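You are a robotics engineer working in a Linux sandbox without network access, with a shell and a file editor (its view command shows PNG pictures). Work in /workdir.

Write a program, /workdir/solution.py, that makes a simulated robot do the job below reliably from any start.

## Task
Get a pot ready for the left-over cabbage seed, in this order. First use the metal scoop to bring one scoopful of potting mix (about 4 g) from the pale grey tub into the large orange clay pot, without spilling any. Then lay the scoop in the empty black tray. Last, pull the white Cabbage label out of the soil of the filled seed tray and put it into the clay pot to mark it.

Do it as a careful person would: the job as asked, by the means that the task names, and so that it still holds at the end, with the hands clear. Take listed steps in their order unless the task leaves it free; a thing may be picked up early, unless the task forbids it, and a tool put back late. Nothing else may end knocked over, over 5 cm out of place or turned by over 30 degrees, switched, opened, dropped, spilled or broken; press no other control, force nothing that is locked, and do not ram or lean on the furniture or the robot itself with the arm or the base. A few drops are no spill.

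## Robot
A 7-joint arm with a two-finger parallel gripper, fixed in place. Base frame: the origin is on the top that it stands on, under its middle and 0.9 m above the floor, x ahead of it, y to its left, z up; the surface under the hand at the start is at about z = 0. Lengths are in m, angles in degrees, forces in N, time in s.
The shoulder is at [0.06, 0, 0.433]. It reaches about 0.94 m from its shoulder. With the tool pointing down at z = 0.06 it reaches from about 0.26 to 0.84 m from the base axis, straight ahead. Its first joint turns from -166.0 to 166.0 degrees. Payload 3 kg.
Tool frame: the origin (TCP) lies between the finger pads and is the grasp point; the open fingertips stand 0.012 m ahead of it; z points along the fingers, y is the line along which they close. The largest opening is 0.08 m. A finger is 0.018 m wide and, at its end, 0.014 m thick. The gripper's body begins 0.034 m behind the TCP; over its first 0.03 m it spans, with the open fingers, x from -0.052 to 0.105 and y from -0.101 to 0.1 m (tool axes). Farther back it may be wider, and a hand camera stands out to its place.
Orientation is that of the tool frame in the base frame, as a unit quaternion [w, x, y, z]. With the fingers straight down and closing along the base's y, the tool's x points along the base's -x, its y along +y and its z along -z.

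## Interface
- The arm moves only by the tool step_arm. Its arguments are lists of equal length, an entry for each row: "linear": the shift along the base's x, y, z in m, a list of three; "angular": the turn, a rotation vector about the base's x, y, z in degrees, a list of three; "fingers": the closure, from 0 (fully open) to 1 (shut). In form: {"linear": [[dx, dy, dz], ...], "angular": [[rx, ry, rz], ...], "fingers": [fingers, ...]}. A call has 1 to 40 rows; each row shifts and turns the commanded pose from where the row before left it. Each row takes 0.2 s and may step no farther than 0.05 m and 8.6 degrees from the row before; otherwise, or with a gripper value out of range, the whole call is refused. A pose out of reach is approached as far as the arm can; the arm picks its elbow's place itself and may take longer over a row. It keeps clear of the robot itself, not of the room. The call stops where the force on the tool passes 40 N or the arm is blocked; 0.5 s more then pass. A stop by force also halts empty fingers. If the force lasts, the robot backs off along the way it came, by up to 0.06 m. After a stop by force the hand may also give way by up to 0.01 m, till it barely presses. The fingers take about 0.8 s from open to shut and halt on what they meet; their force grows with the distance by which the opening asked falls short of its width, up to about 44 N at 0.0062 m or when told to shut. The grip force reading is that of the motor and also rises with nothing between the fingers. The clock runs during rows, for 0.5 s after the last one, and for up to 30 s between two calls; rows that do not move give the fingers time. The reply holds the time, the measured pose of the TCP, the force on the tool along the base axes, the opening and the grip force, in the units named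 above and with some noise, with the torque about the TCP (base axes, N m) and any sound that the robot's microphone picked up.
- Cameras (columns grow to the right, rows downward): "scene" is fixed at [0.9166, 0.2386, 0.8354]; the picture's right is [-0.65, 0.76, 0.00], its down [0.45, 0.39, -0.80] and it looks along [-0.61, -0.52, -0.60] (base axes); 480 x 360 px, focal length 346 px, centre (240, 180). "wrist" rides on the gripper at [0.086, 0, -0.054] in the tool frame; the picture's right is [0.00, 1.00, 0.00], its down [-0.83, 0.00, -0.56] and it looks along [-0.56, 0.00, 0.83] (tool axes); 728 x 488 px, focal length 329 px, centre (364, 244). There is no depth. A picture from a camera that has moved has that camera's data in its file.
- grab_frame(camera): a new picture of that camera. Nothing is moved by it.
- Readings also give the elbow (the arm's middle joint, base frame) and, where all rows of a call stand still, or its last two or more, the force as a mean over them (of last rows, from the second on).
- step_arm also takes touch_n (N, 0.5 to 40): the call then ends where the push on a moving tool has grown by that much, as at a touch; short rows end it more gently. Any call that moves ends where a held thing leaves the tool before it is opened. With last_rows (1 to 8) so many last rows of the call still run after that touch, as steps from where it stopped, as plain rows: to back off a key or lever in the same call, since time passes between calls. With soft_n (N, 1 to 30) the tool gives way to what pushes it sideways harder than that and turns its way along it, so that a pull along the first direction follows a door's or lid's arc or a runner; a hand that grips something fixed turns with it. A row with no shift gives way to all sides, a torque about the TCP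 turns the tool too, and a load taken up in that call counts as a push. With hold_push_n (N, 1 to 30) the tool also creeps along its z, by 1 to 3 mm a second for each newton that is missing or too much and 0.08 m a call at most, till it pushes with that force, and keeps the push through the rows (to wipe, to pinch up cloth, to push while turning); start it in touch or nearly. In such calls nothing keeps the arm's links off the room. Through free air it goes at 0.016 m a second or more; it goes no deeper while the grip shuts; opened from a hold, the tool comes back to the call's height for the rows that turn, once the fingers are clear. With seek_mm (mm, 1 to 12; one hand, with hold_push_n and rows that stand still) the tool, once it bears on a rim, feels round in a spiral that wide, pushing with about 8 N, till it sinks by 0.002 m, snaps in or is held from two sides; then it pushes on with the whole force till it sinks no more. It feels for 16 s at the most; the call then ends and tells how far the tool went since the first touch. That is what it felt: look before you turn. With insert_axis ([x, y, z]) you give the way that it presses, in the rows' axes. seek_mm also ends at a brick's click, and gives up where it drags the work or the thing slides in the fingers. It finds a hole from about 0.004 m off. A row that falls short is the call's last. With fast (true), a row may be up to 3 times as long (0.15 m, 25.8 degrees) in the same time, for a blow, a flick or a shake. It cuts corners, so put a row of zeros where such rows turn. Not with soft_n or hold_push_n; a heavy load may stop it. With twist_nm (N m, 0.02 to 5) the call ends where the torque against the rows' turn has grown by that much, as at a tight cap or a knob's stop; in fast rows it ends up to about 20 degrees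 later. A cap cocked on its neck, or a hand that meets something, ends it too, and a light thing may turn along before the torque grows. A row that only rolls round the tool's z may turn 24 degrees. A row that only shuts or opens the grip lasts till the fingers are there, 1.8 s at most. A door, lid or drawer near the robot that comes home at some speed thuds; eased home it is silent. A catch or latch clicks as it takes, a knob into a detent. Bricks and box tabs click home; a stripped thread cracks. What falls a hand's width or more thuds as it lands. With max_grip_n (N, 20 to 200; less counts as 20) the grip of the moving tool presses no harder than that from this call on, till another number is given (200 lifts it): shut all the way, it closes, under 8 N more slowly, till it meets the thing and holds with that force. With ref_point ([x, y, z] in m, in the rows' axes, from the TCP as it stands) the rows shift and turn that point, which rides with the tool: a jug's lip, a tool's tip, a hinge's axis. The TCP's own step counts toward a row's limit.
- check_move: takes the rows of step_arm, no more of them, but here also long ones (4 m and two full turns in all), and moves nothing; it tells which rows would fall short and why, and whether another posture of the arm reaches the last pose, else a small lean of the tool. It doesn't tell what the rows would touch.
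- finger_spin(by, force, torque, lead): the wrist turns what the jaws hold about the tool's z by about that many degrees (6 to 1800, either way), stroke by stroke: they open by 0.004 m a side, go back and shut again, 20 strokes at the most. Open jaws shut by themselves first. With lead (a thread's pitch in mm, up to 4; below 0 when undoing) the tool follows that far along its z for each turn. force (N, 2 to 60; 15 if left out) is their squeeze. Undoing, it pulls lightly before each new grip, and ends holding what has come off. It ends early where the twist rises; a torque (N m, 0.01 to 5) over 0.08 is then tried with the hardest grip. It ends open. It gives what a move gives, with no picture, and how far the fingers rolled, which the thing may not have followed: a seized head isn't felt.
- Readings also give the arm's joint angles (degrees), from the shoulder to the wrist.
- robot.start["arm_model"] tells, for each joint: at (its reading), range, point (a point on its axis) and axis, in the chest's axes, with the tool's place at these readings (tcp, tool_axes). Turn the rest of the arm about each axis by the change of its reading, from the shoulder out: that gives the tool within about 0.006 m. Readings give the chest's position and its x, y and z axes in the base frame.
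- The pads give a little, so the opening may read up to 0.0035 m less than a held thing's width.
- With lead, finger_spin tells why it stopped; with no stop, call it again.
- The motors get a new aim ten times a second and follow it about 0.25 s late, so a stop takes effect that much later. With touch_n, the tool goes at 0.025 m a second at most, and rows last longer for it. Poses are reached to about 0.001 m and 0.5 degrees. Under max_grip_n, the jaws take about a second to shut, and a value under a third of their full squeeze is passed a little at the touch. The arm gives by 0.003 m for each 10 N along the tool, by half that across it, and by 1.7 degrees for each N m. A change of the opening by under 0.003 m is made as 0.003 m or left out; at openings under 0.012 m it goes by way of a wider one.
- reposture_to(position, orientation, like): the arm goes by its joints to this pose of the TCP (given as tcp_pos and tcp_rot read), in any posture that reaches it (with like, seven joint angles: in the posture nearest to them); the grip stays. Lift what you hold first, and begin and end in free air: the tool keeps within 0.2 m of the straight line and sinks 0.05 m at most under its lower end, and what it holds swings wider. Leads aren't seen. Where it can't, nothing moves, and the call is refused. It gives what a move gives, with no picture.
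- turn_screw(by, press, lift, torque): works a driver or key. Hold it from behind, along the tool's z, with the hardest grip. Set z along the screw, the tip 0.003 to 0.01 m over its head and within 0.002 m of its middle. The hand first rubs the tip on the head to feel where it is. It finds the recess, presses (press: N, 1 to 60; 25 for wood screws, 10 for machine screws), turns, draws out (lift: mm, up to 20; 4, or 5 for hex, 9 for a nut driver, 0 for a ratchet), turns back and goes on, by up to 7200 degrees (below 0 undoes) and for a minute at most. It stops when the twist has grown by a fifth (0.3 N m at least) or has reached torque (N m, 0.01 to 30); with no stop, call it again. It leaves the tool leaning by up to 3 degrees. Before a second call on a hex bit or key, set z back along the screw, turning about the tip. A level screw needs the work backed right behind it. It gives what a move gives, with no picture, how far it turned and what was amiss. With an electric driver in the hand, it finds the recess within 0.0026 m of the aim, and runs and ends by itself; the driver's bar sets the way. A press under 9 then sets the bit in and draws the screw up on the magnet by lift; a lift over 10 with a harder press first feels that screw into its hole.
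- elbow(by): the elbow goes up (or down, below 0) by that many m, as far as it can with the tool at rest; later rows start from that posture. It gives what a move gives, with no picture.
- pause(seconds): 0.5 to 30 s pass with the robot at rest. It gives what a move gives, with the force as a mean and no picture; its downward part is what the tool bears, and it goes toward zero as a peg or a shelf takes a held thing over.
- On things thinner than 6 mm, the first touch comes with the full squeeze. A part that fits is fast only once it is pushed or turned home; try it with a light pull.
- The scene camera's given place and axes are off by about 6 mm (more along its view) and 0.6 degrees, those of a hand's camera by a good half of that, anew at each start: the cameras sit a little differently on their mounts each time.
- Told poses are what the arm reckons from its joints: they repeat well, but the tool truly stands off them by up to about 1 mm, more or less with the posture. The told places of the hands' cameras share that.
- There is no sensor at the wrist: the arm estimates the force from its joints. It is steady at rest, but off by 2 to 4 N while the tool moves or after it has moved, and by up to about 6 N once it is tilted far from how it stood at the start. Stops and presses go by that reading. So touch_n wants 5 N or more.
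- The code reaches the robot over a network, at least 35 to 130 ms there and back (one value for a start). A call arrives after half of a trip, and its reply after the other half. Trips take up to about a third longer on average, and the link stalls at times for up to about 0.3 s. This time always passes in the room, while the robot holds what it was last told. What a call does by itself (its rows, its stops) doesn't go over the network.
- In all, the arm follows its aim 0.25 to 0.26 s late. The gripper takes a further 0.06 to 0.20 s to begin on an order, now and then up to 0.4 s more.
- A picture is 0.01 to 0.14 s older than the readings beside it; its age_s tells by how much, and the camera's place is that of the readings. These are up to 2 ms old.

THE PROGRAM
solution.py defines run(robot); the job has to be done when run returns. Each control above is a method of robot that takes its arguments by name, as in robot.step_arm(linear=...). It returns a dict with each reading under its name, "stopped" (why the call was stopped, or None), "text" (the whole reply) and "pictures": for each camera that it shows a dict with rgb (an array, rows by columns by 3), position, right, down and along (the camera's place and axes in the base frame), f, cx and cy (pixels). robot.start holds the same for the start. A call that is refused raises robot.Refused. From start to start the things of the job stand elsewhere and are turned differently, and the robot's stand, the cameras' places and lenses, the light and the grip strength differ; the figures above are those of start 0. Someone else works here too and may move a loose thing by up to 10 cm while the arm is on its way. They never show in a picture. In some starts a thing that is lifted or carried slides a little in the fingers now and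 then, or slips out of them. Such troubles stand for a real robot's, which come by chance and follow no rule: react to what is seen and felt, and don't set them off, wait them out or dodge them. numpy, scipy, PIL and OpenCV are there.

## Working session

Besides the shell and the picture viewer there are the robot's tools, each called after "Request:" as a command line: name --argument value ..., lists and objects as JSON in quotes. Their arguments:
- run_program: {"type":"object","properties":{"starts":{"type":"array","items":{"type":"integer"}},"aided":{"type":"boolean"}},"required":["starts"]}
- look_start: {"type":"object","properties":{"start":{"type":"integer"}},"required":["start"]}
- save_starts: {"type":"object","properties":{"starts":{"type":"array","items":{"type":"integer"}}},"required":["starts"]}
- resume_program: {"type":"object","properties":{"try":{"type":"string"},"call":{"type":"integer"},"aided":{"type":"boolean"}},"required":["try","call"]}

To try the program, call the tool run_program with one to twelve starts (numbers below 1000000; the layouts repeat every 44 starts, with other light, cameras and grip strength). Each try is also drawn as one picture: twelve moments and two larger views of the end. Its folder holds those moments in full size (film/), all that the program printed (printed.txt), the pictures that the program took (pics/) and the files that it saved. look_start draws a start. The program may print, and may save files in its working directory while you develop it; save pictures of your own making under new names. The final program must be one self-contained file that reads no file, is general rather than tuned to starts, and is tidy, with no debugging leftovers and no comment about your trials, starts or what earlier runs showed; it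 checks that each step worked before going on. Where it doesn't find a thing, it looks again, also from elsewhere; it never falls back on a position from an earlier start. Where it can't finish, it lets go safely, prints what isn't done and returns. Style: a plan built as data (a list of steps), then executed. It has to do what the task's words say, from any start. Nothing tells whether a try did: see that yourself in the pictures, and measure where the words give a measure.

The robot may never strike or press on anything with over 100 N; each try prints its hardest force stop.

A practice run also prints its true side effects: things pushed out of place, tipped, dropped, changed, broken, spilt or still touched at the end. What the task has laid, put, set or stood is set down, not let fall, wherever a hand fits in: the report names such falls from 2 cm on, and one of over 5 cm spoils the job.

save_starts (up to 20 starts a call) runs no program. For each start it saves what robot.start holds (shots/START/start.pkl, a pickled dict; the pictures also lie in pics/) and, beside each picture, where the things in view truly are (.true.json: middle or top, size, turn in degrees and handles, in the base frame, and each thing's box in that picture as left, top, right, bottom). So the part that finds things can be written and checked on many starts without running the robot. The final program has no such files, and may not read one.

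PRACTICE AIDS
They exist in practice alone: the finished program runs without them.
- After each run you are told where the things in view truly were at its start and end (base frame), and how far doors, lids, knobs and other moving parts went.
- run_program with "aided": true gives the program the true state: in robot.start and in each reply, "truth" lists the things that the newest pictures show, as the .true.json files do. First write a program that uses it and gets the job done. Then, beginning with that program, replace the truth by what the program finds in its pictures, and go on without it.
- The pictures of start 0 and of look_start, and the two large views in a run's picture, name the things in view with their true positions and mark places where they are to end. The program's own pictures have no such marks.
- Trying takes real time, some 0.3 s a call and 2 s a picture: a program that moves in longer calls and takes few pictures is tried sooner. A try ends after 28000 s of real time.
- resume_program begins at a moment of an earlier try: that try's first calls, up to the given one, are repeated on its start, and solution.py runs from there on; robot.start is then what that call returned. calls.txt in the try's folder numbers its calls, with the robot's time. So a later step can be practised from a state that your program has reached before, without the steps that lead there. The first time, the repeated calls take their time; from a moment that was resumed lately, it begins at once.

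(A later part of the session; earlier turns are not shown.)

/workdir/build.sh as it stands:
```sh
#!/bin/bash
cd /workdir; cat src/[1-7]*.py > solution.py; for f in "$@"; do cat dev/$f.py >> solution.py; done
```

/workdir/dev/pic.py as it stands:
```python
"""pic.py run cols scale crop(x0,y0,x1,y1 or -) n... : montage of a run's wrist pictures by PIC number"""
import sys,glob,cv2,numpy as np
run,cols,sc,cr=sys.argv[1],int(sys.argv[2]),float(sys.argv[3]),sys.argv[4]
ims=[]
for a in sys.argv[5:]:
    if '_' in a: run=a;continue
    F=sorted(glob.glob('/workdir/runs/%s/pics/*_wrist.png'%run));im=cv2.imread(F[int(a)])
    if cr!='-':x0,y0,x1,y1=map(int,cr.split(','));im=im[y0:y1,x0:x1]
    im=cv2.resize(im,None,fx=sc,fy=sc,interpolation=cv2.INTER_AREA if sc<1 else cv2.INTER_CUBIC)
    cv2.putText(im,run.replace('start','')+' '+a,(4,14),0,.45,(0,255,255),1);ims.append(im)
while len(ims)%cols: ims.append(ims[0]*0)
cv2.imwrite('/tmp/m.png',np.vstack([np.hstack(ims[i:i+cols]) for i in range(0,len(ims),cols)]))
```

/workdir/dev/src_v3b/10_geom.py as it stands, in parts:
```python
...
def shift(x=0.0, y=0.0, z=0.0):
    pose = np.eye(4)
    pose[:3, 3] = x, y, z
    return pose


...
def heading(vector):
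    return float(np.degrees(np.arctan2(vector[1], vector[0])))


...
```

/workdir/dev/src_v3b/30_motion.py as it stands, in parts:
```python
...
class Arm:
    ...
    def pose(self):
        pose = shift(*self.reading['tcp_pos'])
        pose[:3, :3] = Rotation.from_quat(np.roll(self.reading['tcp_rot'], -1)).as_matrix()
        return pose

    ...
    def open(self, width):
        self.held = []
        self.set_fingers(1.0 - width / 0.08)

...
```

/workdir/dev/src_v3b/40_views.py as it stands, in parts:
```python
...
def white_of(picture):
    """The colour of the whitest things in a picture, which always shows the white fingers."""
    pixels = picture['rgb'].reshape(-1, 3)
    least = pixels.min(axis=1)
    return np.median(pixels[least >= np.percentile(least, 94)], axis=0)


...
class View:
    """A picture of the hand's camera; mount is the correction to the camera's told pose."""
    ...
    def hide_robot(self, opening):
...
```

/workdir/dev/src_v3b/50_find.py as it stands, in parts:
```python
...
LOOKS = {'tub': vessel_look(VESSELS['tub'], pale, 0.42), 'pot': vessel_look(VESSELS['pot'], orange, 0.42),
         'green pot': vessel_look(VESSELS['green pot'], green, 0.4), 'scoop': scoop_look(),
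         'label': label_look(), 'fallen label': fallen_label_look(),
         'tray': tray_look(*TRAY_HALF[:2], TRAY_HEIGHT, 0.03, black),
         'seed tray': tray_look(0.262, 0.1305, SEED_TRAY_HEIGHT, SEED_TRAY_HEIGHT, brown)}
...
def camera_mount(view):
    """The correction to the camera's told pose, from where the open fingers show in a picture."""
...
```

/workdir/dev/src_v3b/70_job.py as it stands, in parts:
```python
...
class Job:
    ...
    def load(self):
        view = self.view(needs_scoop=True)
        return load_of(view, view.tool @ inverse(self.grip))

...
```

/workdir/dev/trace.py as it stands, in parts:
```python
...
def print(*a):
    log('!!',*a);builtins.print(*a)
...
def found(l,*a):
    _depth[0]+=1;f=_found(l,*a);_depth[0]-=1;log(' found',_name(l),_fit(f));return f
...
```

Request:
resume_program --try "048_start6600" --call 273

```text
start 6600: the program crashed; ended at 414 s after 33 calls; force stops 0; side effects: none; picture: runs/049_start6600/film.png
truly, at the start (base frame, m): potting scoop middle [0.328, 0.006, 0.021], turned 102.0 degrees; potting mix tub middle [0.397, -0.303, 0.056], turned -98.0 degrees; clay plant pot middle [0.376, -0.776, 0.07], turned 163.0 degrees; spare flat middle [0.09, -0.45, 0.029], turned -90.0 degrees; cabbage label middle [0.785, -0.512, 0.09], turned -81.0 degrees
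truly, at the end (base frame, m): potting scoop middle [0.093, -0.443, 0.025], turned -89.0 degrees; potting mix tub middle [0.397, -0.303, 0.056], turned -98.0 degrees; clay plant pot middle [0.376, -0.776, 0.07], turned 163.0 degrees; spare flat middle [0.09, -0.45, 0.029], turned -90.0 degrees; cabbage label middle [0.59, -0.728, 0.006], turned -54.0 degrees; wand valve middle [0.647, -0.957, 0.054], turned to -0.0 degrees (shut 0.0, open 90.0); green plant pot middle [0.2, -0.8, 0.044], turned -90.0 degrees; watering wand middle [0.362, -0.989, 0.058], turned -90.0 degrees
truly, parts that move: wand valve turns from 0 (shut) to 90 (open) degrees: -0 at the start, -0 to -0 on the way, -0 at the end
tcp [ 0.5454 -0.696   0.3776]
0.7757831703532826 0.9933774834437086 3.0 [[-0.    -0.912  0.41   0.611]
 [ 0.    -0.41  -0.912 -0.778]
 [ 1.     0.     0.     0.002]
 [ 0.     0.     0.     1.   ]]
0.5531783034275104 0.884504152449551 3.0 [[-0.032 -0.897  0.441  0.607]
 [-0.002 -0.442 -0.897 -0.776]
 [ 0.999 -0.03   0.013  0.009]
 [ 0.     0.     0.     1.   ]]
[]
Traceback (most recent call last):
  File "solution.py", line 1669, in run
    number = job.travel(moves)
  File "solution.py", line 1207, in travel
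    return self.arm.approach(moves, self.scene, then)
           ~~~~~~~~~~~~~~~~~^^^^^^^^^^^^^^^^^^^^^^^^^
  File "solution.py", line 501, in approach
    raise Unreachable('it is out of reach')
<run_path>.Unreachable: it is out of reach
```

```bash
cd /workdir && ls runs/049_start6600/pics | tail; n=$(ls runs/049_start6600/pics/*_wrist.png | wc -l); python3 dev/pic.py 049_start6600 3 .7 - -6 -5 -4 -3 -2 -1
```

```text
325_wrist.json
325_wrist.png
330_wrist.json
330_wrist.png
336_wrist.json
336_wrist.png
341_wrist.json
341_wrist.png
346_wrist.json
346_wrist.png
```

View /tmp/m.png

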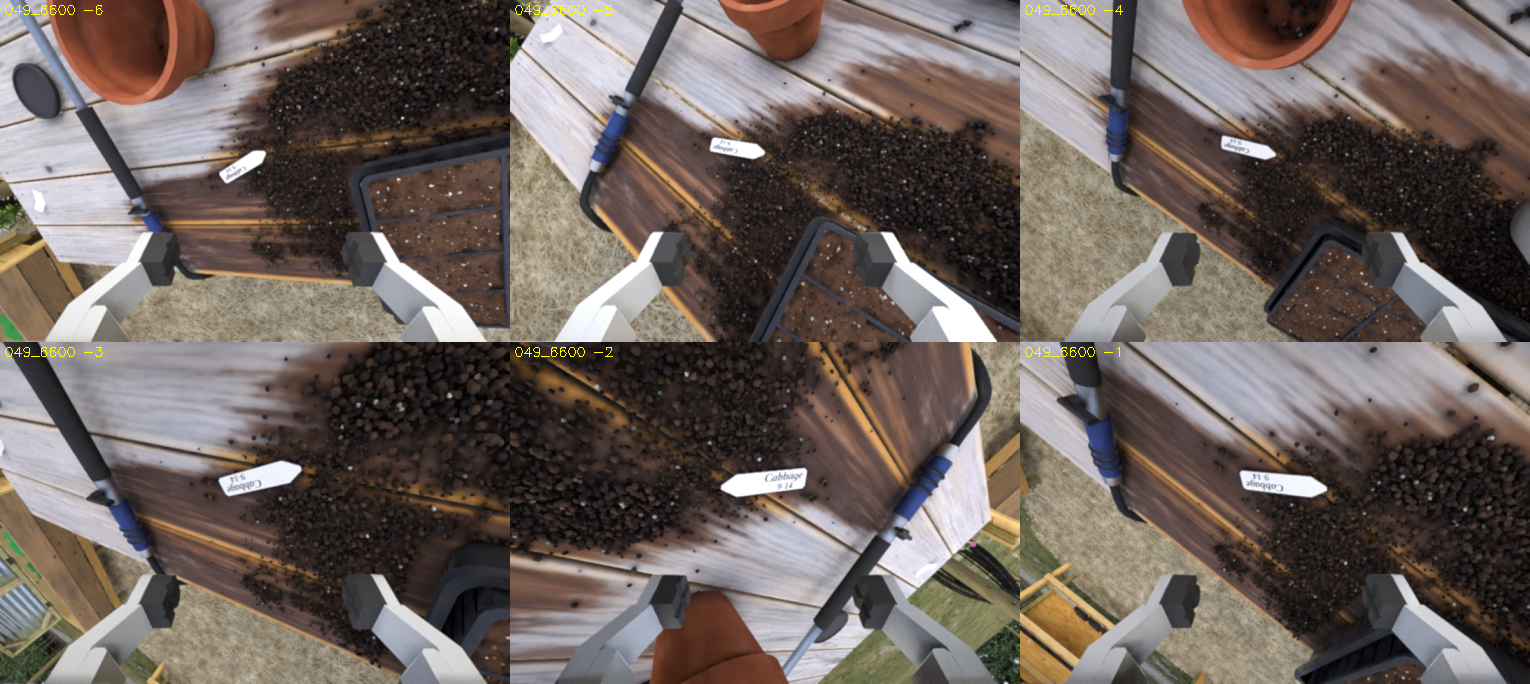

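```bash
cd /workdir && ./build.sh && cmp solution.py dev/final_v3.py && echo restored && ls runs | grep -E 'start8[0-9]{3}$' | wc -l
```

```text
restored
0
```

Request:
run_program --starts '[8010,8057,8104,8151,8200,8248,8295,8344,8391,8439,8486,8534]'

```text
start 8010: the program ran to its end; ended at 267 s after 188 calls; force stops 0; side effects: none; picture: runs/050_start8010/film.png
truly, at the start (base frame, m): potting scoop middle [0.328, 0.262, 0.021], turned -38.0 degrees; potting mix tub middle [0.637, 0.194, 0.056], turned -14.0 degrees; clay plant pot middle [0.839, 0.257, 0.07], turned -78.0 degrees; spare flat middle [0.6, -0.06, 0.029], turned 0.0 degrees; cabbage label middle [0.662, 0.635, 0.09], turned 9.0 degrees
truly, at the end (base frame, m): potting scoop middle [0.516, -0.035, 0.025], turned -15.0 degrees; potting mix tub middle [0.637, 0.194, 0.056], turned -13.0 degrees; clay plant pot middle [0.839, 0.257, 0.07], turned -78.0 degrees; spare flat middle [0.6, -0.06, 0.029], turned 0.0 degrees; cabbage label middle [0.842, 0.262, 0.038], turned 89.0 degrees; green plant pot middle [0.95, 0.05, 0.044], turned 0.0 degrees
truly, parts that move: wand valve turns from 0 (shut) to 90 (open) degrees: -0 at the start, -0 to -0 on the way, -0 at the end
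Done.

start 8057: the program ran to its end; ended at 305 s after 228 calls; force stops 0; side effects: none; picture: runs/050_start8057/film.png
truly, at the start (base frame, m): potting scoop middle [0.329, 0.274, 0.021], turned 170.0 degrees; potting mix tub middle [0.546, 0.182, 0.056], turned -7.0 degrees; clay plant pot middle [0.856, 0.268, 0.07], turned 53.0 degrees; spare flat middle [0.6, -0.06, 0.029], turned 0.0 degrees; cabbage label middle [0.662, 0.635, 0.09], turned 9.0 degrees
truly, at the end (base frame, m): potting scoop middle [0.519, -0.057, 0.025], turned 0.0 degrees; potting mix tub middle [0.546, 0.182, 0.056], turned -7.0 degrees; clay plant pot middle [0.856, 0.268, 0.07], turned 53.0 degrees; spare flat middle [0.6, -0.06, 0.029], turned 0.0 degrees; cabbage cell insert middle [0.435, 0.552, 0.043], turned 9.0 degrees
truly, parts that move: wand valve turns from 0 (shut) to 90 (open) degrees: -0 at the start, -0 to -0 on the way, -0 at the end
Done.

start 8104: the program ran to its end; ended at 330 s after 250 calls; force stops 0; side effects: none; picture: runs/050_start8104/film.png
truly, at the start (base frame, m): potting scoop middle [0.237, 0.031, 0.021], turned 130.0 degrees; potting mix tub middle [0.394, -0.267, 0.056], turned 9.0 degrees; clay plant pot middle [0.382, -0.676, 0.07], turned -171.0 degrees; spare flat middle [0.09, -0.45, 0.029], turned -90.0 degrees; cabbage label middle [0.785, -0.512, 0.09], turned -81.0 degrees
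truly, at the end (base frame, m): potting mix tub middle [0.394, -0.267, 0.056], turned 9.0 degrees; clay plant pot middle [0.382, -0.676, 0.07], turned -171.0 degrees; spare flat middle [0.09, -0.45, 0.029], turned -90.0 degrees; cabbage cell insert middle [0.703, -0.283, 0.043], turned -81.0 degrees
truly, parts that move: wand valve turns from 0 (shut) to 90 (open) degrees: -0 at the start, -0 to -0 on the way, -0 at the end
pull_label: the label is wedged in the soil
Done.

start 8151: the program ran to its end; ended at 388 s after 280 calls; force stops 0; side effects: none; picture: runs/050_start8151/film.png
truly, at the start (base frame, m): potting scoop middle [0.226, -0.116, 0.021], turned 19.0 degrees; potting mix tub middle [0.551, -0.358, 0.056], turned 30.0 degrees; clay plant pot middle [0.693, -0.502, 0.07], turned 33.0 degrees; spare flat middle [0.382, -0.537, 0.029], turned -45.0 degrees; cabbage label middle [0.917, -0.089, 0.09], turned -36.0 degrees
truly, at the end (base frame, m): potting scoop middle [0.414, -0.516, 0.025], turned 149.0 degrees; potting mix tub middle [0.551, -0.358, 0.056], turned 30.0 degrees; clay plant pot middle [0.693, -0.502, 0.07], turned 33.0 degrees; spare flat middle [0.382, -0.537, 0.029], turned -45.0 degrees; cabbage cell insert middle [0.697, 0.012, 0.043], turned -36.0 degrees
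truly, parts that move: wand valve turns from 0 (shut) to 90 (open) degrees: -0 at the start, -0 to -0 on the way, -0 at the end
Done.

start 8200: the program ran to its end; ended at 399 s after 284 calls; force stops 0; side effects: none; picture: runs/050_start8200/film.png
truly, at the start (base frame, m): potting scoop middle [0.35, -0.113, 0.021], turned -135.0 degrees; potting mix tub middle [0.315, -0.414, 0.056], turned -155.0 degrees; clay plant pot middle [0.29, -0.654, 0.07], turned -98.0 degrees; spare flat middle [0.04, -0.5, 0.029], turned -90.0 degrees; cabbage label middle [0.735, -0.562, 0.09], turned -81.0 degrees
truly, at the end (base frame, m): potting scoop middle [0.043, -0.424, 0.025], turned -90.0 degrees; potting mix tub middle [0.315, -0.414, 0.056], turned -155.0 degrees; clay plant pot middle [0.29, -0.654, 0.07], turned -98.0 degrees; spare flat middle [0.04, -0.5, 0.029], turned -90.0 degrees; cabbage label middle [0.291, -0.652, 0.035], turned 72.0 degrees; green plant pot middle [0.15, -0.85, 0.044], turned -90.0 degrees
pull_label: the label is wedged in the soil
Done.

start 8248: the program ran to its end; ended at 451 s after 341 calls; force stops 0; side effects: none; picture: runs/050_start8248/film.png
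truly, at the start (base frame, m): potting scoop middle [0.285, 0.217, 0.021], turned 129.0 degrees; potting mix tub middle [0.54, 0.202, 0.056], turned 88.0 degrees; clay plant pot middle [0.806, 0.238, 0.07], turned 179.0 degrees; spare flat middle [0.6, -0.06, 0.029], turned 0.0 degrees; cabbage label middle [0.662, 0.635, 0.09], turned 9.0 degrees
truly, at the end (base frame, m): potting scoop middle [0.517, -0.067, 0.025], turned 0.0 degrees; potting mix tub middle [0.54, 0.202, 0.056], turned 88.0 degrees; clay plant pot middle [0.806, 0.238, 0.07], turned 179.0 degrees; spare flat middle [0.6, -0.06, 0.029], turned 0.0 degrees; cabbage label middle [0.804, 0.239, 0.033], turned 129.0 degrees; cabbage cell insert middle [0.439, 0.551, 0.043], turned 9.0 degrees
truly, parts that move: wand valve turns from 0 (shut) to 90 (open) degrees: -0 at the start, -0 to -0 on the way, -0 at the end
pull_label: it slipped out of the fingers
pull_label: the label is wedged in the soil
Done.

start 8295: the program ran to its end; ended at 423 s after 328 calls; force stops 0; side effects: none; picture: runs/050_start8295/film.png
truly, at the start (base frame, m): potting scoop middle [0.37, 0.248, 0.021], turned -94.0 degrees; potting mix tub middle [0.593, 0.198, 0.056], turned 109.0 degrees; clay plant pot middle [0.918, 0.221, 0.07], turned -137.0 degrees; spare flat middle [0.6, -0.06, 0.029], turned 0.0 degrees; cabbage label middle [0.662, 0.635, 0.09], turned 9.0 degrees; cabbage cell insert middle [0.435, 0.552, 0.043], turned 9.0 degrees; cabbage seed tray middle [0.435, 0.552, 0.029], turned 9.0 degrees
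truly, at the end (base frame, m): potting scoop middle [0.518, -0.057, 0.025], turned 0.0 degrees; potting mix tub middle [0.593, 0.198, 0.056], turned 109.0 degrees; clay plant pot middle [0.918, 0.221, 0.07], turned -137.0 degrees; spare flat middle [0.6, -0.06, 0.029], turned 0.0 degrees; cabbage cell insert middle [0.437, 0.552, 0.043], turned 9.0 degrees
truly, parts that move: wand valve turns from 0 (shut) to 90 (open) degrees: -0 at the start, -0 to -0 on the way, -0 at the end
pull_label: the label is wedged in the soil
Done.

start 8344: the program ran to its end; ended at 422 s after 392 calls; force stops 0; side effects: none; picture: runs/050_start8344/film.png
truly, at the start (base frame, m): potting scoop middle [0.327, 0.178, 0.021], turned 98.0 degrees; potting mix tub middle [0.525, 0.178, 0.056], turned -57.0 degrees; clay plant pot middle [0.863, 0.243, 0.07], turned -65.0 degrees; spare flat middle [0.55, -0.11, 0.029], turned 0.0 degrees; cabbage label middle [0.612, 0.585, 0.09], turned 9.0 degrees
truly, at the end (base frame, m): potting scoop middle [0.464, -0.086, 0.025], turned -15.0 degrees; potting mix tub middle [0.525, 0.178, 0.056], turned -57.0 degrees; clay plant pot middle [0.863, 0.243, 0.07], turned -65.0 degrees; spare flat middle [0.55, -0.11, 0.029], turned 0.0 degrees; cabbage label middle [0.715, 0.486, 0.007], turned 0.0 degrees; cabbage cell insert middle [0.385, 0.502, 0.043], turned 9.0 degrees; cabbage seed tray middle [0.385, 0.502, 0.029], turned 9.0 degrees
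truly, parts that move: wand valve turns from 0 (shut) to 90 (open) degrees: -0 at the start, -0 to -0 on the way, -0 at the end
put_label_in_pot: it slipped out of the fingers
bring_label_into_reach: the label is not to be seen
bring_label_into_reach: the label is not to be seen
bring_label_into_reach: the label is not to be seen
bring_label_into_reach: the label is not to be seen
bring_label_into_reach: the label is not to be seen
bring_label_into_reach: the label is not to be seen
bring_label_into_reach: the label is not to be seen
Not done: label within reach, label in hand, label put into the pot, label seen in the pot, seed tray in its place, hand clear

start 8391: the program ran to its end; ended at 395 s after 288 calls; force stops 0; side effects: none; picture: runs/050_start8391/film.png
truly, at the start (base frame, m): potting scoop middle [0.295, 0.047, 0.021], turned 135.0 degrees; potting mix tub middle [0.547, -0.328, 0.056], turned -85.0 degrees; clay plant pot middle [0.744, -0.488, 0.07], turned -105.0 degrees; spare flat middle [0.382, -0.537, 0.029], turned -45.0 degrees; cabbage label middle [0.917, -0.089, 0.09], turned -36.0 degrees
truly, at the end (base frame, m): potting scoop middle [0.373, -0.484, 0.025], turned 149.0 degrees; potting mix tub middle [0.547, -0.328, 0.056], turned -85.0 degrees; clay plant pot middle [0.744, -0.488, 0.07], turned -105.0 degrees; spare flat middle [0.382, -0.537, 0.029], turned -45.0 degrees; cabbage cell insert middle [0.699, 0.01, 0.043], turned -36.0 degrees
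truly, parts that move: wand valve turns from 0 (shut) to 90 (open) degrees: -0 at the start, -0 to -0 on the way, -0 at the end
Done.

start 8439: the program ran to its end; ended at 338 s after 248 calls; force stops 0; side effects: none; picture: runs/050_start8439/film.png
truly, at the start (base frame, m): potting scoop middle [0.293, 0.156, 0.021], turned -89.0 degrees; potting mix tub middle [0.539, 0.171, 0.056], turned -169.0 degrees; clay plant pot middle [0.77, 0.173, 0.07], turned 150.0 degrees; spare flat middle [0.55, -0.11, 0.029], turned 0.0 degrees; cabbage label middle [0.612, 0.585, 0.09], turned 9.0 degrees
truly, at the end (base frame, m): potting scoop middle [0.467, -0.143, 0.025], turned 14.0 degrees; potting mix tub middle [0.539, 0.171, 0.056], turned -169.0 degrees; clay plant pot middle [0.77, 0.173, 0.07], turned 150.0 degrees; spare flat middle [0.55, -0.11, 0.029], turned 0.0 degrees; cabbage label middle [0.768, 0.172, 0.034], turned 177.0 degrees; green plant pot middle [0.9, 0.0, 0.044], turned 0.0 degrees
Done.

start 8486: the program ran to its end; ended at 491 s after 335 calls; force stops 0; side effects: none; picture: runs/050_start8486/film.png
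truly, at the start (base frame, m): potting scoop middle [0.344, 0.125, 0.021], turned 32.0 degrees; potting mix tub middle [0.509, -0.087, 0.056], turned -44.0 degrees; clay plant pot middle [0.757, -0.295, 0.07], turned -81.0 degrees; spare flat middle [0.382, -0.325, 0.029], turned -45.0 degrees; cabbage label middle [0.917, 0.123, 0.09], turned -36.0 degrees
truly, at the end (base frame, m): potting scoop middle [0.35, -0.293, 0.025], turned -45.0 degrees; potting mix tub middle [0.509, -0.088, 0.056], turned -44.0 degrees; clay plant pot middle [0.757, -0.295, 0.07], turned -81.0 degrees; spare flat middle [0.382, -0.325, 0.029], turned -45.0 degrees; cabbage label middle [0.76, -0.297, 0.034], turned 25.0 degrees; green plant pot middle [0.707, -0.495, 0.044], turned -45.0 degrees
truly, parts that move: wand valve turns from 0 (shut) to 90 (open) degrees: -0 at the start, -0 to -0 on the way, -0 at the end
Done.

start 8534: the program ran to its end; ended at 459 s after 266 calls; force stops 2, the hardest at 40 N; side effects: none; picture: runs/050_start8534/film.png
truly, at the start (base frame, m): potting scoop middle [0.218, -0.037, 0.021], turned 92.0 degrees; potting mix tub middle [0.303, -0.36, 0.056], turned 25.0 degrees; clay plant pot middle [0.332, -0.709, 0.07], turned 62.0 degrees; spare flat middle [0.04, -0.5, 0.029], turned -90.0 degrees; cabbage cell insert middle [0.652, -0.335, 0.043], turned -81.0 degrees; cabbage seed tray middle [0.652, -0.335, 0.029], turned -81.0 degrees
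truly, at the end (base frame, m): potting scoop middle [0.142, -0.07, 0.021], turned 104.0 degrees; potting mix tub middle [0.303, -0.36, 0.056], turned 25.0 degrees; clay plant pot middle [0.332, -0.709, 0.07], turned 62.0 degrees; spare flat middle [0.04, -0.5, 0.029], turned -90.0 degrees
bring_scoop_into_reach: the arm stopped: stopped in row 12: the force on the tool passed its limit at 40 N (the readings are from after the stop); the commanded pose is now the measured one
bring_scoop_into_reach: the scoop is not to be seen
survey: not found: scoop
survey: not found: scoop
survey: not found: scoop
Not done: things found, scoop within reach, scoop in hand, scoop filled, mix in the pot, scoop empty, scoop in the tray, label within reach, label in hand, label put into the pot, label seen in the pot, seed tray in its place, hand clear
```

View /workdir/runs/050_start8534/film.png

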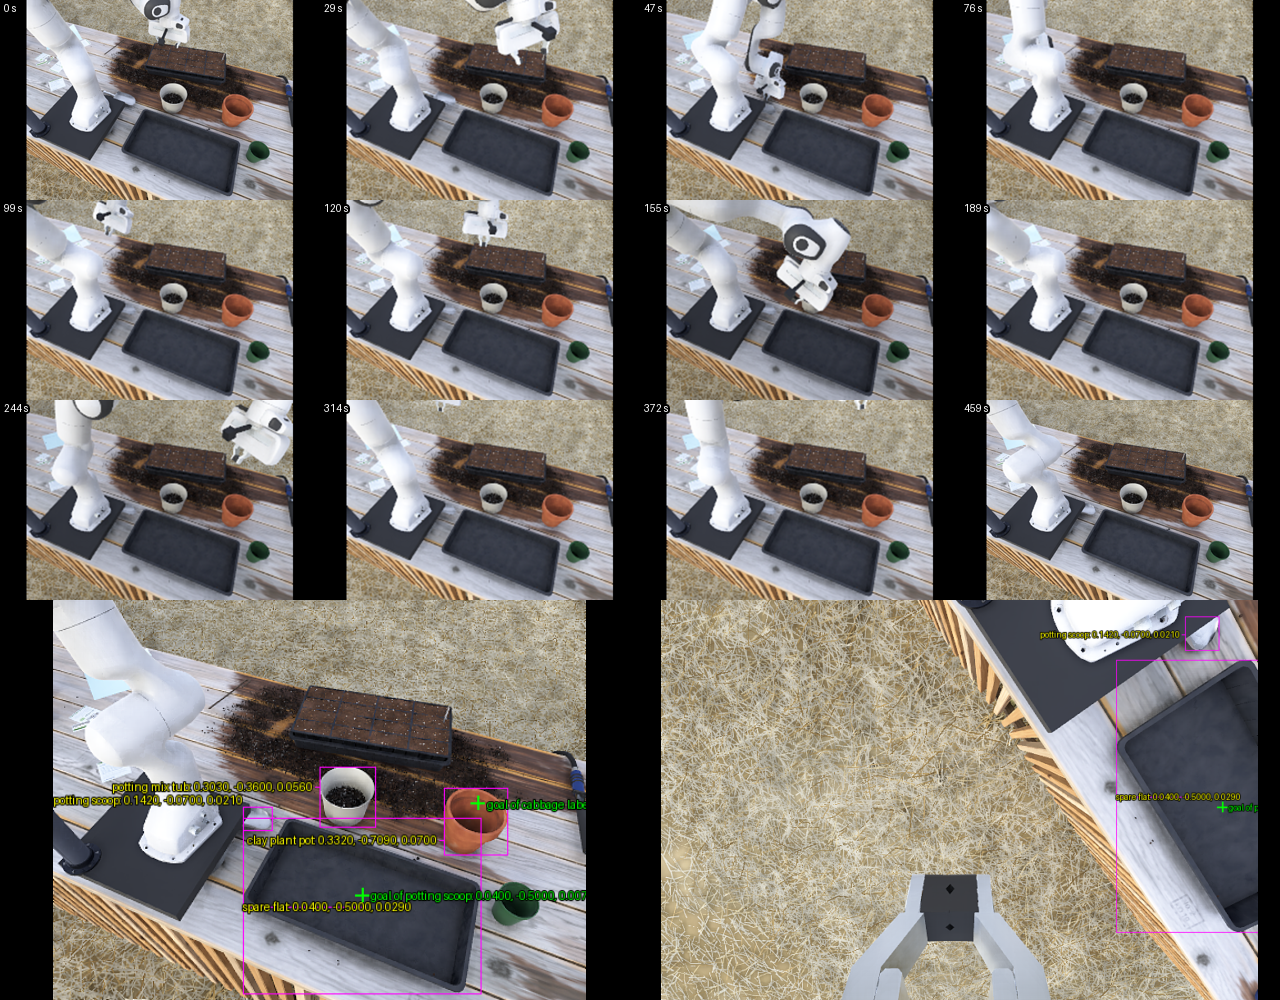

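```bash
cd /workdir && sed -n 40,110p runs/050_start8534/calls.txt | tr '\n' ';'; ls runs/050_start8534/pics/*_wrist.png | xargs -n1 basename | tr '\n' ' '; python3 dev/pic.py 050_start8534 4 .55 - 0 2 3 4 5 6 7 8 9 10 11 12 13 14 15 16
```

```text
40 58.4 s check_move;41 59.9 s step_arm;42 60.0 s check_move;43 61.0 s pause;44 61.0 s grab_frame;45 61.5 s check_move;46 62.9 s step_arm;47 62.9 s check_move;48 64.0 s pause;49 64.0 s grab_frame;50 64.6 s check_move;51 67.2 s step_arm;52 67.2 s check_move;53 68.3 s pause;54 68.3 s grab_frame;55 71.3 s check_move;56 75.6 s step_arm;57 75.7 s check_move;58 76.7 s pause;59 76.8 s grab_frame;60 78.0 s step_arm;61 81.7 s step_arm;62 83.9 s step_arm;63 86.6 s step_arm;64 88.4 s step_arm;65 88.6 s check_move;66 90.0 s step_arm;67 90.0 s check_move;68 91.1 s pause;69 91.1 s grab_frame;70 91.7 s check_move;71 94.0 s step_arm;72 94.0 s check_move;73 95.1 s pause;74 95.1 s grab_frame;75 95.7 s check_move;76 99.1 s step_arm;77 99.1 s check_move;78 100.2 s pause;79 100.2 s grab_frame;80 101.0 s check_move;81 102.7 s step_arm;82 102.8 s check_move;83 103.8 s pause;84 103.8 s grab_frame;85 105.6 s pause;86 105.6 s grab_frame;87 106.0 s check_move;88 110.3 s step_arm;89 110.4 s check_move;90 111.4 s pause;91 111.4 s grab_frame;92 111.8 s check_move;93 115.5 s step_arm;94 115.6 s check_move;95 116.6 s pause;96 116.7 s grab_frame;97 117.0 s check_move;98 120.0 s step_arm;99 120.0 s check_move;100 121.1 s pause;101 121.1 s grab_frame;102 121.5 s check_move;103 124.2 s step_arm;104 124.2 s check_move;105 125.3 s pause;106 125.3 s grab_frame;107 128.1 s check_move;108 131.1 s step_arm;109 131.1 s check_move;110 132.2 s pause;000_wrist.png 001_wrist.png 003_wrist.png 009_wrist.png 014_wrist.png 020_wrist.png 026_wrist.png 033_wrist.png 039_wrist.png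 053_wrist.png 058_wrist.png 064_wrist.png 070_wrist.png 082_wrist.png 088_wrist.png 094_wrist.png 099_wrist.png 102_wrist.png 108_wrist.png 113_wrist.png 119_wrist.png 124_wrist.png 130_wrist.png 136_wrist.png 142_wrist.png 149_wrist.png 155_wrist.png 162_wrist.png 171_wrist.png 173_wrist.png 179_wrist.png 184_wrist.png 189_wrist.png 195_wrist.png 200_wrist.png 206_wrist.png 211_wrist.png 218_wrist.png 225_wrist.png 232_wrist.png 239_wrist.png 241_wrist.png 247_wrist.png 252_wrist.png 257_wrist.png 262_wrist.png 268_wrist.png 273_wrist.png 279_wrist.png 285_wrist.png 292_wrist.png 299_wrist.png 305_wrist.png 
```

View /tmp/m.png

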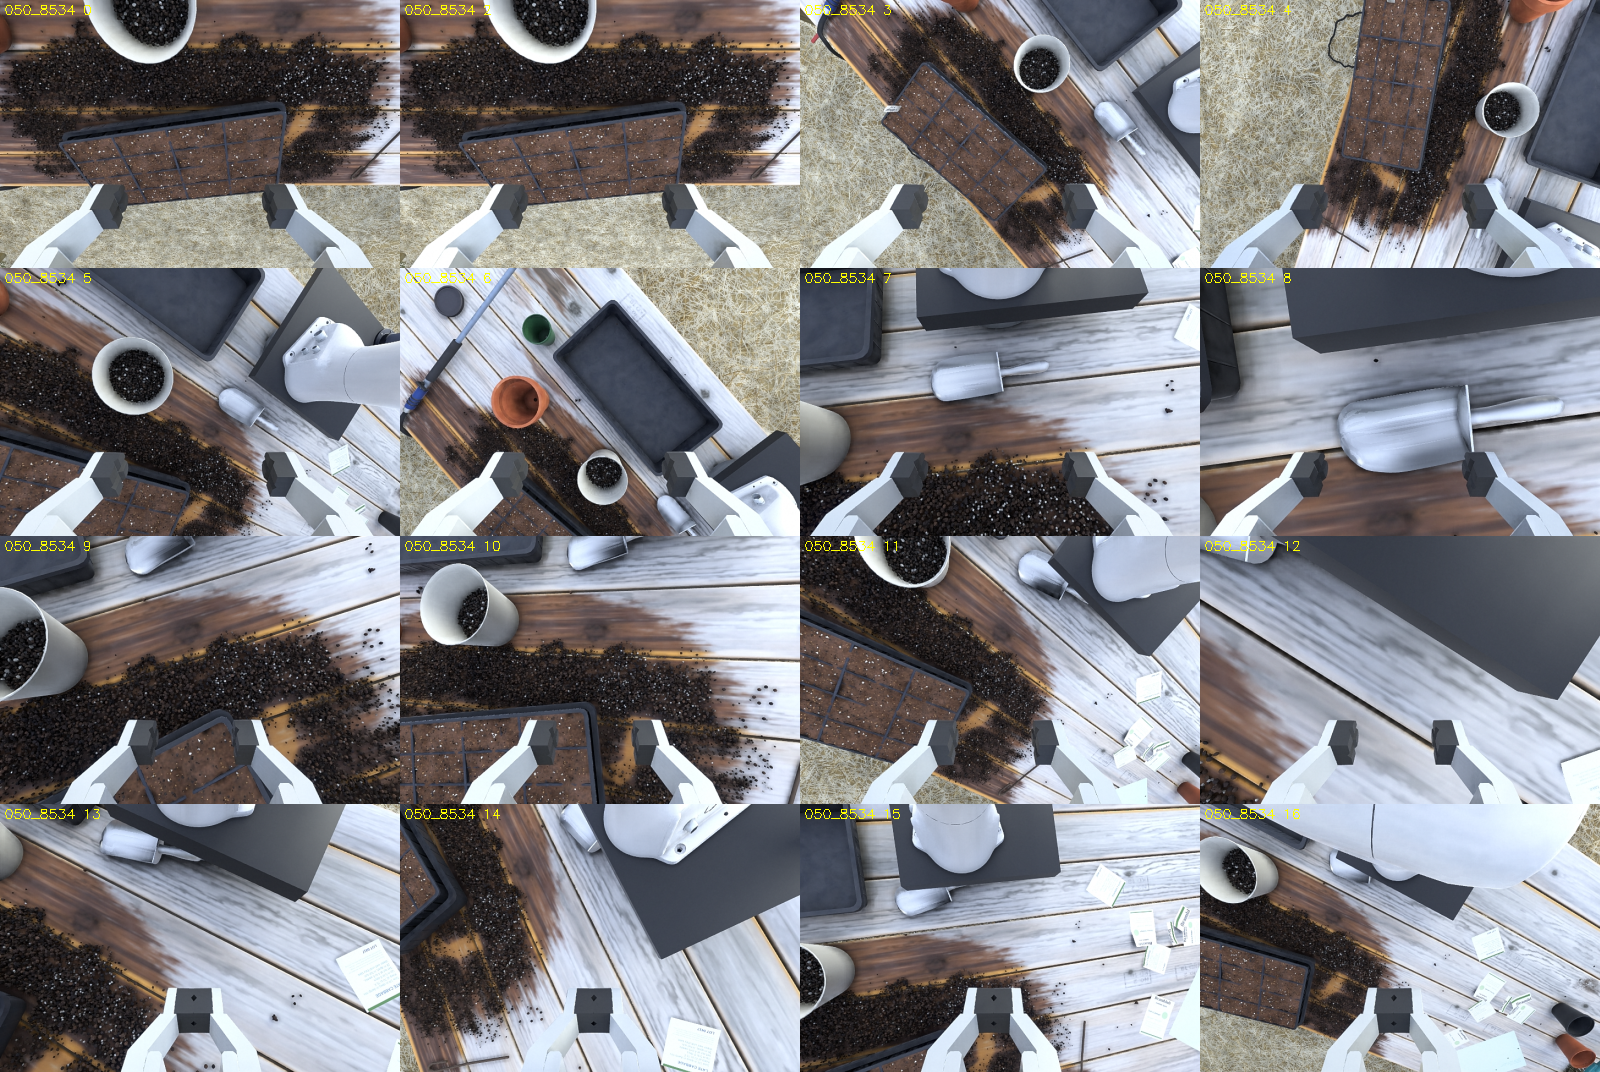

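```bash
cd /workdir && sed -n 24,66p runs/050_start8534/calls.txt | tr '\n' ';'; echo; cat dev/trace.py; cat > /tmp/l.py <<'E'
import sys,glob,json,re,cv2,numpy as np
exec(''.join(open(f).read() for f in sorted(glob.glob('/workdir/src/[1-7]*.py'))))
np.set_printoptions(precision=3,suppress=True)
def pic(f):
    j=json.load(open(f[:-4]+'.json'));j=j.get('camera',j) if isinstance(j.get('camera'),dict) else j
    j['rgb']=cv2.imread(f)[...,::-1];return j
d='/workdir/runs/050_start8534'
F=sorted(glob.glob(d+'/pics/*_wrist.png'));P=[pic(f) for f in F]
white=white_of(P[1]);mount=camera_mount(View(P[1],white,np.eye(4)))
V=[View(p,white,mount).hide_robot(.08 if i<9 else .044 if i<13 else 0) for i,p in enumerate(P)]
for i in range(6,17): print(i,F[i][-13:],V[i].tool[:3,3],V[i].tool[:3,2])
for idx in ([7],[8],[9],[9,10],[9,10,11],[12],[13],[13,14],[13,14,15],[13,14,15,16]):
    f=found(LOOKS['scoop'],[V[i] for i in idx],shift(.22,-.04),(.3,.3))
    print(idx,f.pose[:3,3],heading(f.pose[:3,0]),f.edge,f.tint,f.seen)
E
python3 /tmp/l.py; ls runs/050_start8534/film
```

```text
24 29.1 s check_move;25 34.7 s step_arm;26 34.7 s check_move;27 35.8 s pause;28 35.8 s grab_frame;29 38.6 s check_move;30 40.6 s step_arm;31 40.6 s check_move;32 41.7 s pause;33 41.7 s grab_frame;34 43.2 s step_arm;35 46.8 s step_arm;36 48.9 s step_arm;37 55.0 s step_arm;38 56.8 s step_arm;39 58.1 s step_arm;40 58.4 s check_move;41 59.9 s step_arm;42 60.0 s check_move;43 61.0 s pause;44 61.0 s grab_frame;45 61.5 s check_move;46 62.9 s step_arm;47 62.9 s check_move;48 64.0 s pause;49 64.0 s grab_frame;50 64.6 s check_move;51 67.2 s step_arm;52 67.2 s check_move;53 68.3 s pause;54 68.3 s grab_frame;55 71.3 s check_move;56 75.6 s step_arm;57 75.7 s check_move;58 76.7 s pause;59 76.8 s grab_frame;60 78.0 s step_arm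;61 81.7 s step_arm;62 83.9 s step_arm;63 86.6 s step_arm;64 88.4 s step_arm;65 88.6 s check_move;66 90.0 s step_arm;


# ---- dev tracing
import builtins,time,os,pickle
_log=open('log.txt','w')
def log(*a):builtins.print(*a,file=_log,flush=True)
def print(*a):
    log('!!',*a);builtins.print(*a)
def _p(P):return '[%.4f %.4f %.4f y%.1f p%.1f r%.1f]'%(*P[:3,3],heading(P[:3,0]),np.degrees(np.arcsin(-np.clip(P[2,0],-1,1))),np.degrees(np.arctan2(P[2,1],P[2,2])))
_note=Arm.note
def note(s,l):
    log('   t',l['time_s'],l['tcp_pos'],l['joint angles'],'F',l['ft_force'],'w',l['gripper_width'],l['stopped'] or '',l.get('sound',''));return _note(s,l)
Arm.note=note
_N=[0]
_pic=Job.picture
def picture(s):
    _N[0]+=1;log('PIC',_N[0]);return _pic(s)
Job.picture=picture
def _name(l):return next((k for k,v in LOOKS.items() if v is l),'?')
def _fit(f):return '%s e%.2f t%.2f s%.2f'%(_p(f.pose),f.edge,f.tint,f.seen)
_found,_fitted,_depth=found,fitted,[0]
def found(l,*a):
    _depth[0]+=1;f=_found(l,*a);_depth[0]-=1;log(' found',_name(l),_fit(f));return f
def fitted(l,p,*a,**k):
    f=_fitted(l,p,*a,**k)
    if not _depth[0] and _name(l)!='?':log(' fitted',_name(l),_fit(f),'moved %.1f'%(1e3*np.linalg.norm((f.pose-p)[:3,3])))
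    return f
_hand=scoop_in_hand
def scoop_in_hand(v,g):
    f=_hand(v,g);D=inverse(handle_grip(.05,57,0,180)@inverse(v.tool)@f.pose)
    log(' hand',_fit(f),'grip',(inverse(f.pose)@v.tool)[:3,3].round(4),'dip %.1f'%np.degrees(np.arcsin(-(inverse(f.pose)@v.tool)[2,2])));return f
_load=load_of
def load_of(v,s):
    r=_load(v,s);log(' load %.2f g lip %.2f pitch %.1f'%(*r[:2],np.degrees(np.arcsin(-s[2,0]))));return r
_shows=label_shows_in
def label_shows_in(*a):
    r=_shows(*a);log(' label shows',r);return r
def _traced(f):
    def w(job,*a):
        log('##',f.__name__,a[0] if a and isinstance(a[0],str) else '','t',job.arm.reading['time_s'],'lip %.4f'%job.lip_height);return f(job,*a)
    w.__name__=f.__name__;return w
fetch_scoop,tip_out,dig,put_back=map(_traced,(fetch_scoop,tip_out,dig,put_back))
Job.slide=_traced(Job.slide)
_weigh=weigh
def weigh(job,k):
    r=_weigh(job,k);log(' WEIGHT %.2f'%r,'lip %.4f'%job.lip_height,'pic',_N[0]);builtins.print('(w %.1f h %.0f)'%(r,job.lip_height*1e3),end=' ');return r
PLAN=[replace(s,action=_traced(s.action)) for s in PLAN]
6 026_wrist.png [ 0.132 -0.519  0.56 ] [-0.289 -0.426 -0.857]
7 033_wrist.png [ 0.355 -0.034  0.231] [-0.725  0.079 -0.684]
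8 039_wrist.png [ 0.227 -0.088  0.105] [-0.539  0.079 -0.839]
9 053_wrist.png [ 0.474 -0.135  0.232] [-0.647  0.213 -0.732]
10 058_wrist.png [ 0.46  -0.038  0.297] [-0.586 -0.177 -0.791]
11 064_wrist.png [ 0.385 -0.147  0.413] [-0.332 -0.079 -0.94 ]
12 070_wrist.png [0.213 0.153 0.106] [-0.459 -0.291 -0.84 ]
13 082_wrist.png [0.336 0.145 0.23 ] [-0.645 -0.344 -0.682]
14 088_wrist.png [0.209 0.198 0.298] [-0.136 -0.595 -0.792]
15 094_wrist.png [0.312 0.007 0.397] [-0.547  0.189 -0.816]
16 099_wrist.png [0.179 0.063 0.514] [-0.253 -0.128 -0.959]
[7] [ 0.215 -0.015  0.025] -87.56175773215834 0.7706224918365479 0.9268333514531454 1.0
[8] [ 0.219 -0.018  0.025] -89.98534222702027 0.6313223242604666 0.8838039987227496 0.9350649118423462
[9] [0.292 0.157 0.025] -93.72753532923234 0.4093525586304841 0.9792360604978075 1.0
[9, 10] [0.233 0.092 0.025] 99.43969934473024 0.5256158999415332 0.9538308984539738 1.7735389471054077
[9, 10, 11] [0.289 0.133 0.025] -97.74460518003423 0.3478073551283254 0.9933774834437086 3.0
[12] [0.183 0.031 0.025] 87.43178250113951 0.4859191951928315 0.9667224159427718 1.0
[13] [0.234 0.156 0.025] -88.2577410314196 0.42561425103081596 0.9803921568627451 1.0
[13, 14] [0.198 0.226 0.025] -91.20352876290687 0.2936432548810284 0.9900990099009901 1.8992618918418884
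[13, 14, 15] [0.276 0.246 0.025] 93.38026914967828 0.31315636558387855 0.9906152241955121 2.168831169605255
[13, 14, 15, 16] [0.226 0.156 0.025] -84.76288959856468 0.2996023655830309 0.994978612637093 3.948051929473877
00_0s.png
01_29s.png
02_47s.png
03_76s.png
04_99s.png
05_120s.png
06_155s.png
07_189s.png
08_244s.png
09_314s.png
10_372s.png
11_459s.png
```

```bash
cd /workdir && python3 - <<'E'
import cv2,numpy as np,glob
F=sorted(glob.glob('runs/050_start8534/film/*'))
ims=[cv2.imread(f) for f in F[1:5]]
print(ims[0].shape)
ims=[cv2.resize(im[100:280,60:300],None,fx=3.2,fy=3.2,interpolation=cv2.INTER_CUBIC) for im in ims]
cv2.imwrite('/tmp/m.png',np.vstack([np.hstack(ims[:2]),np.hstack(ims[2:])]))
E
```

```text
(400, 640, 3)
```

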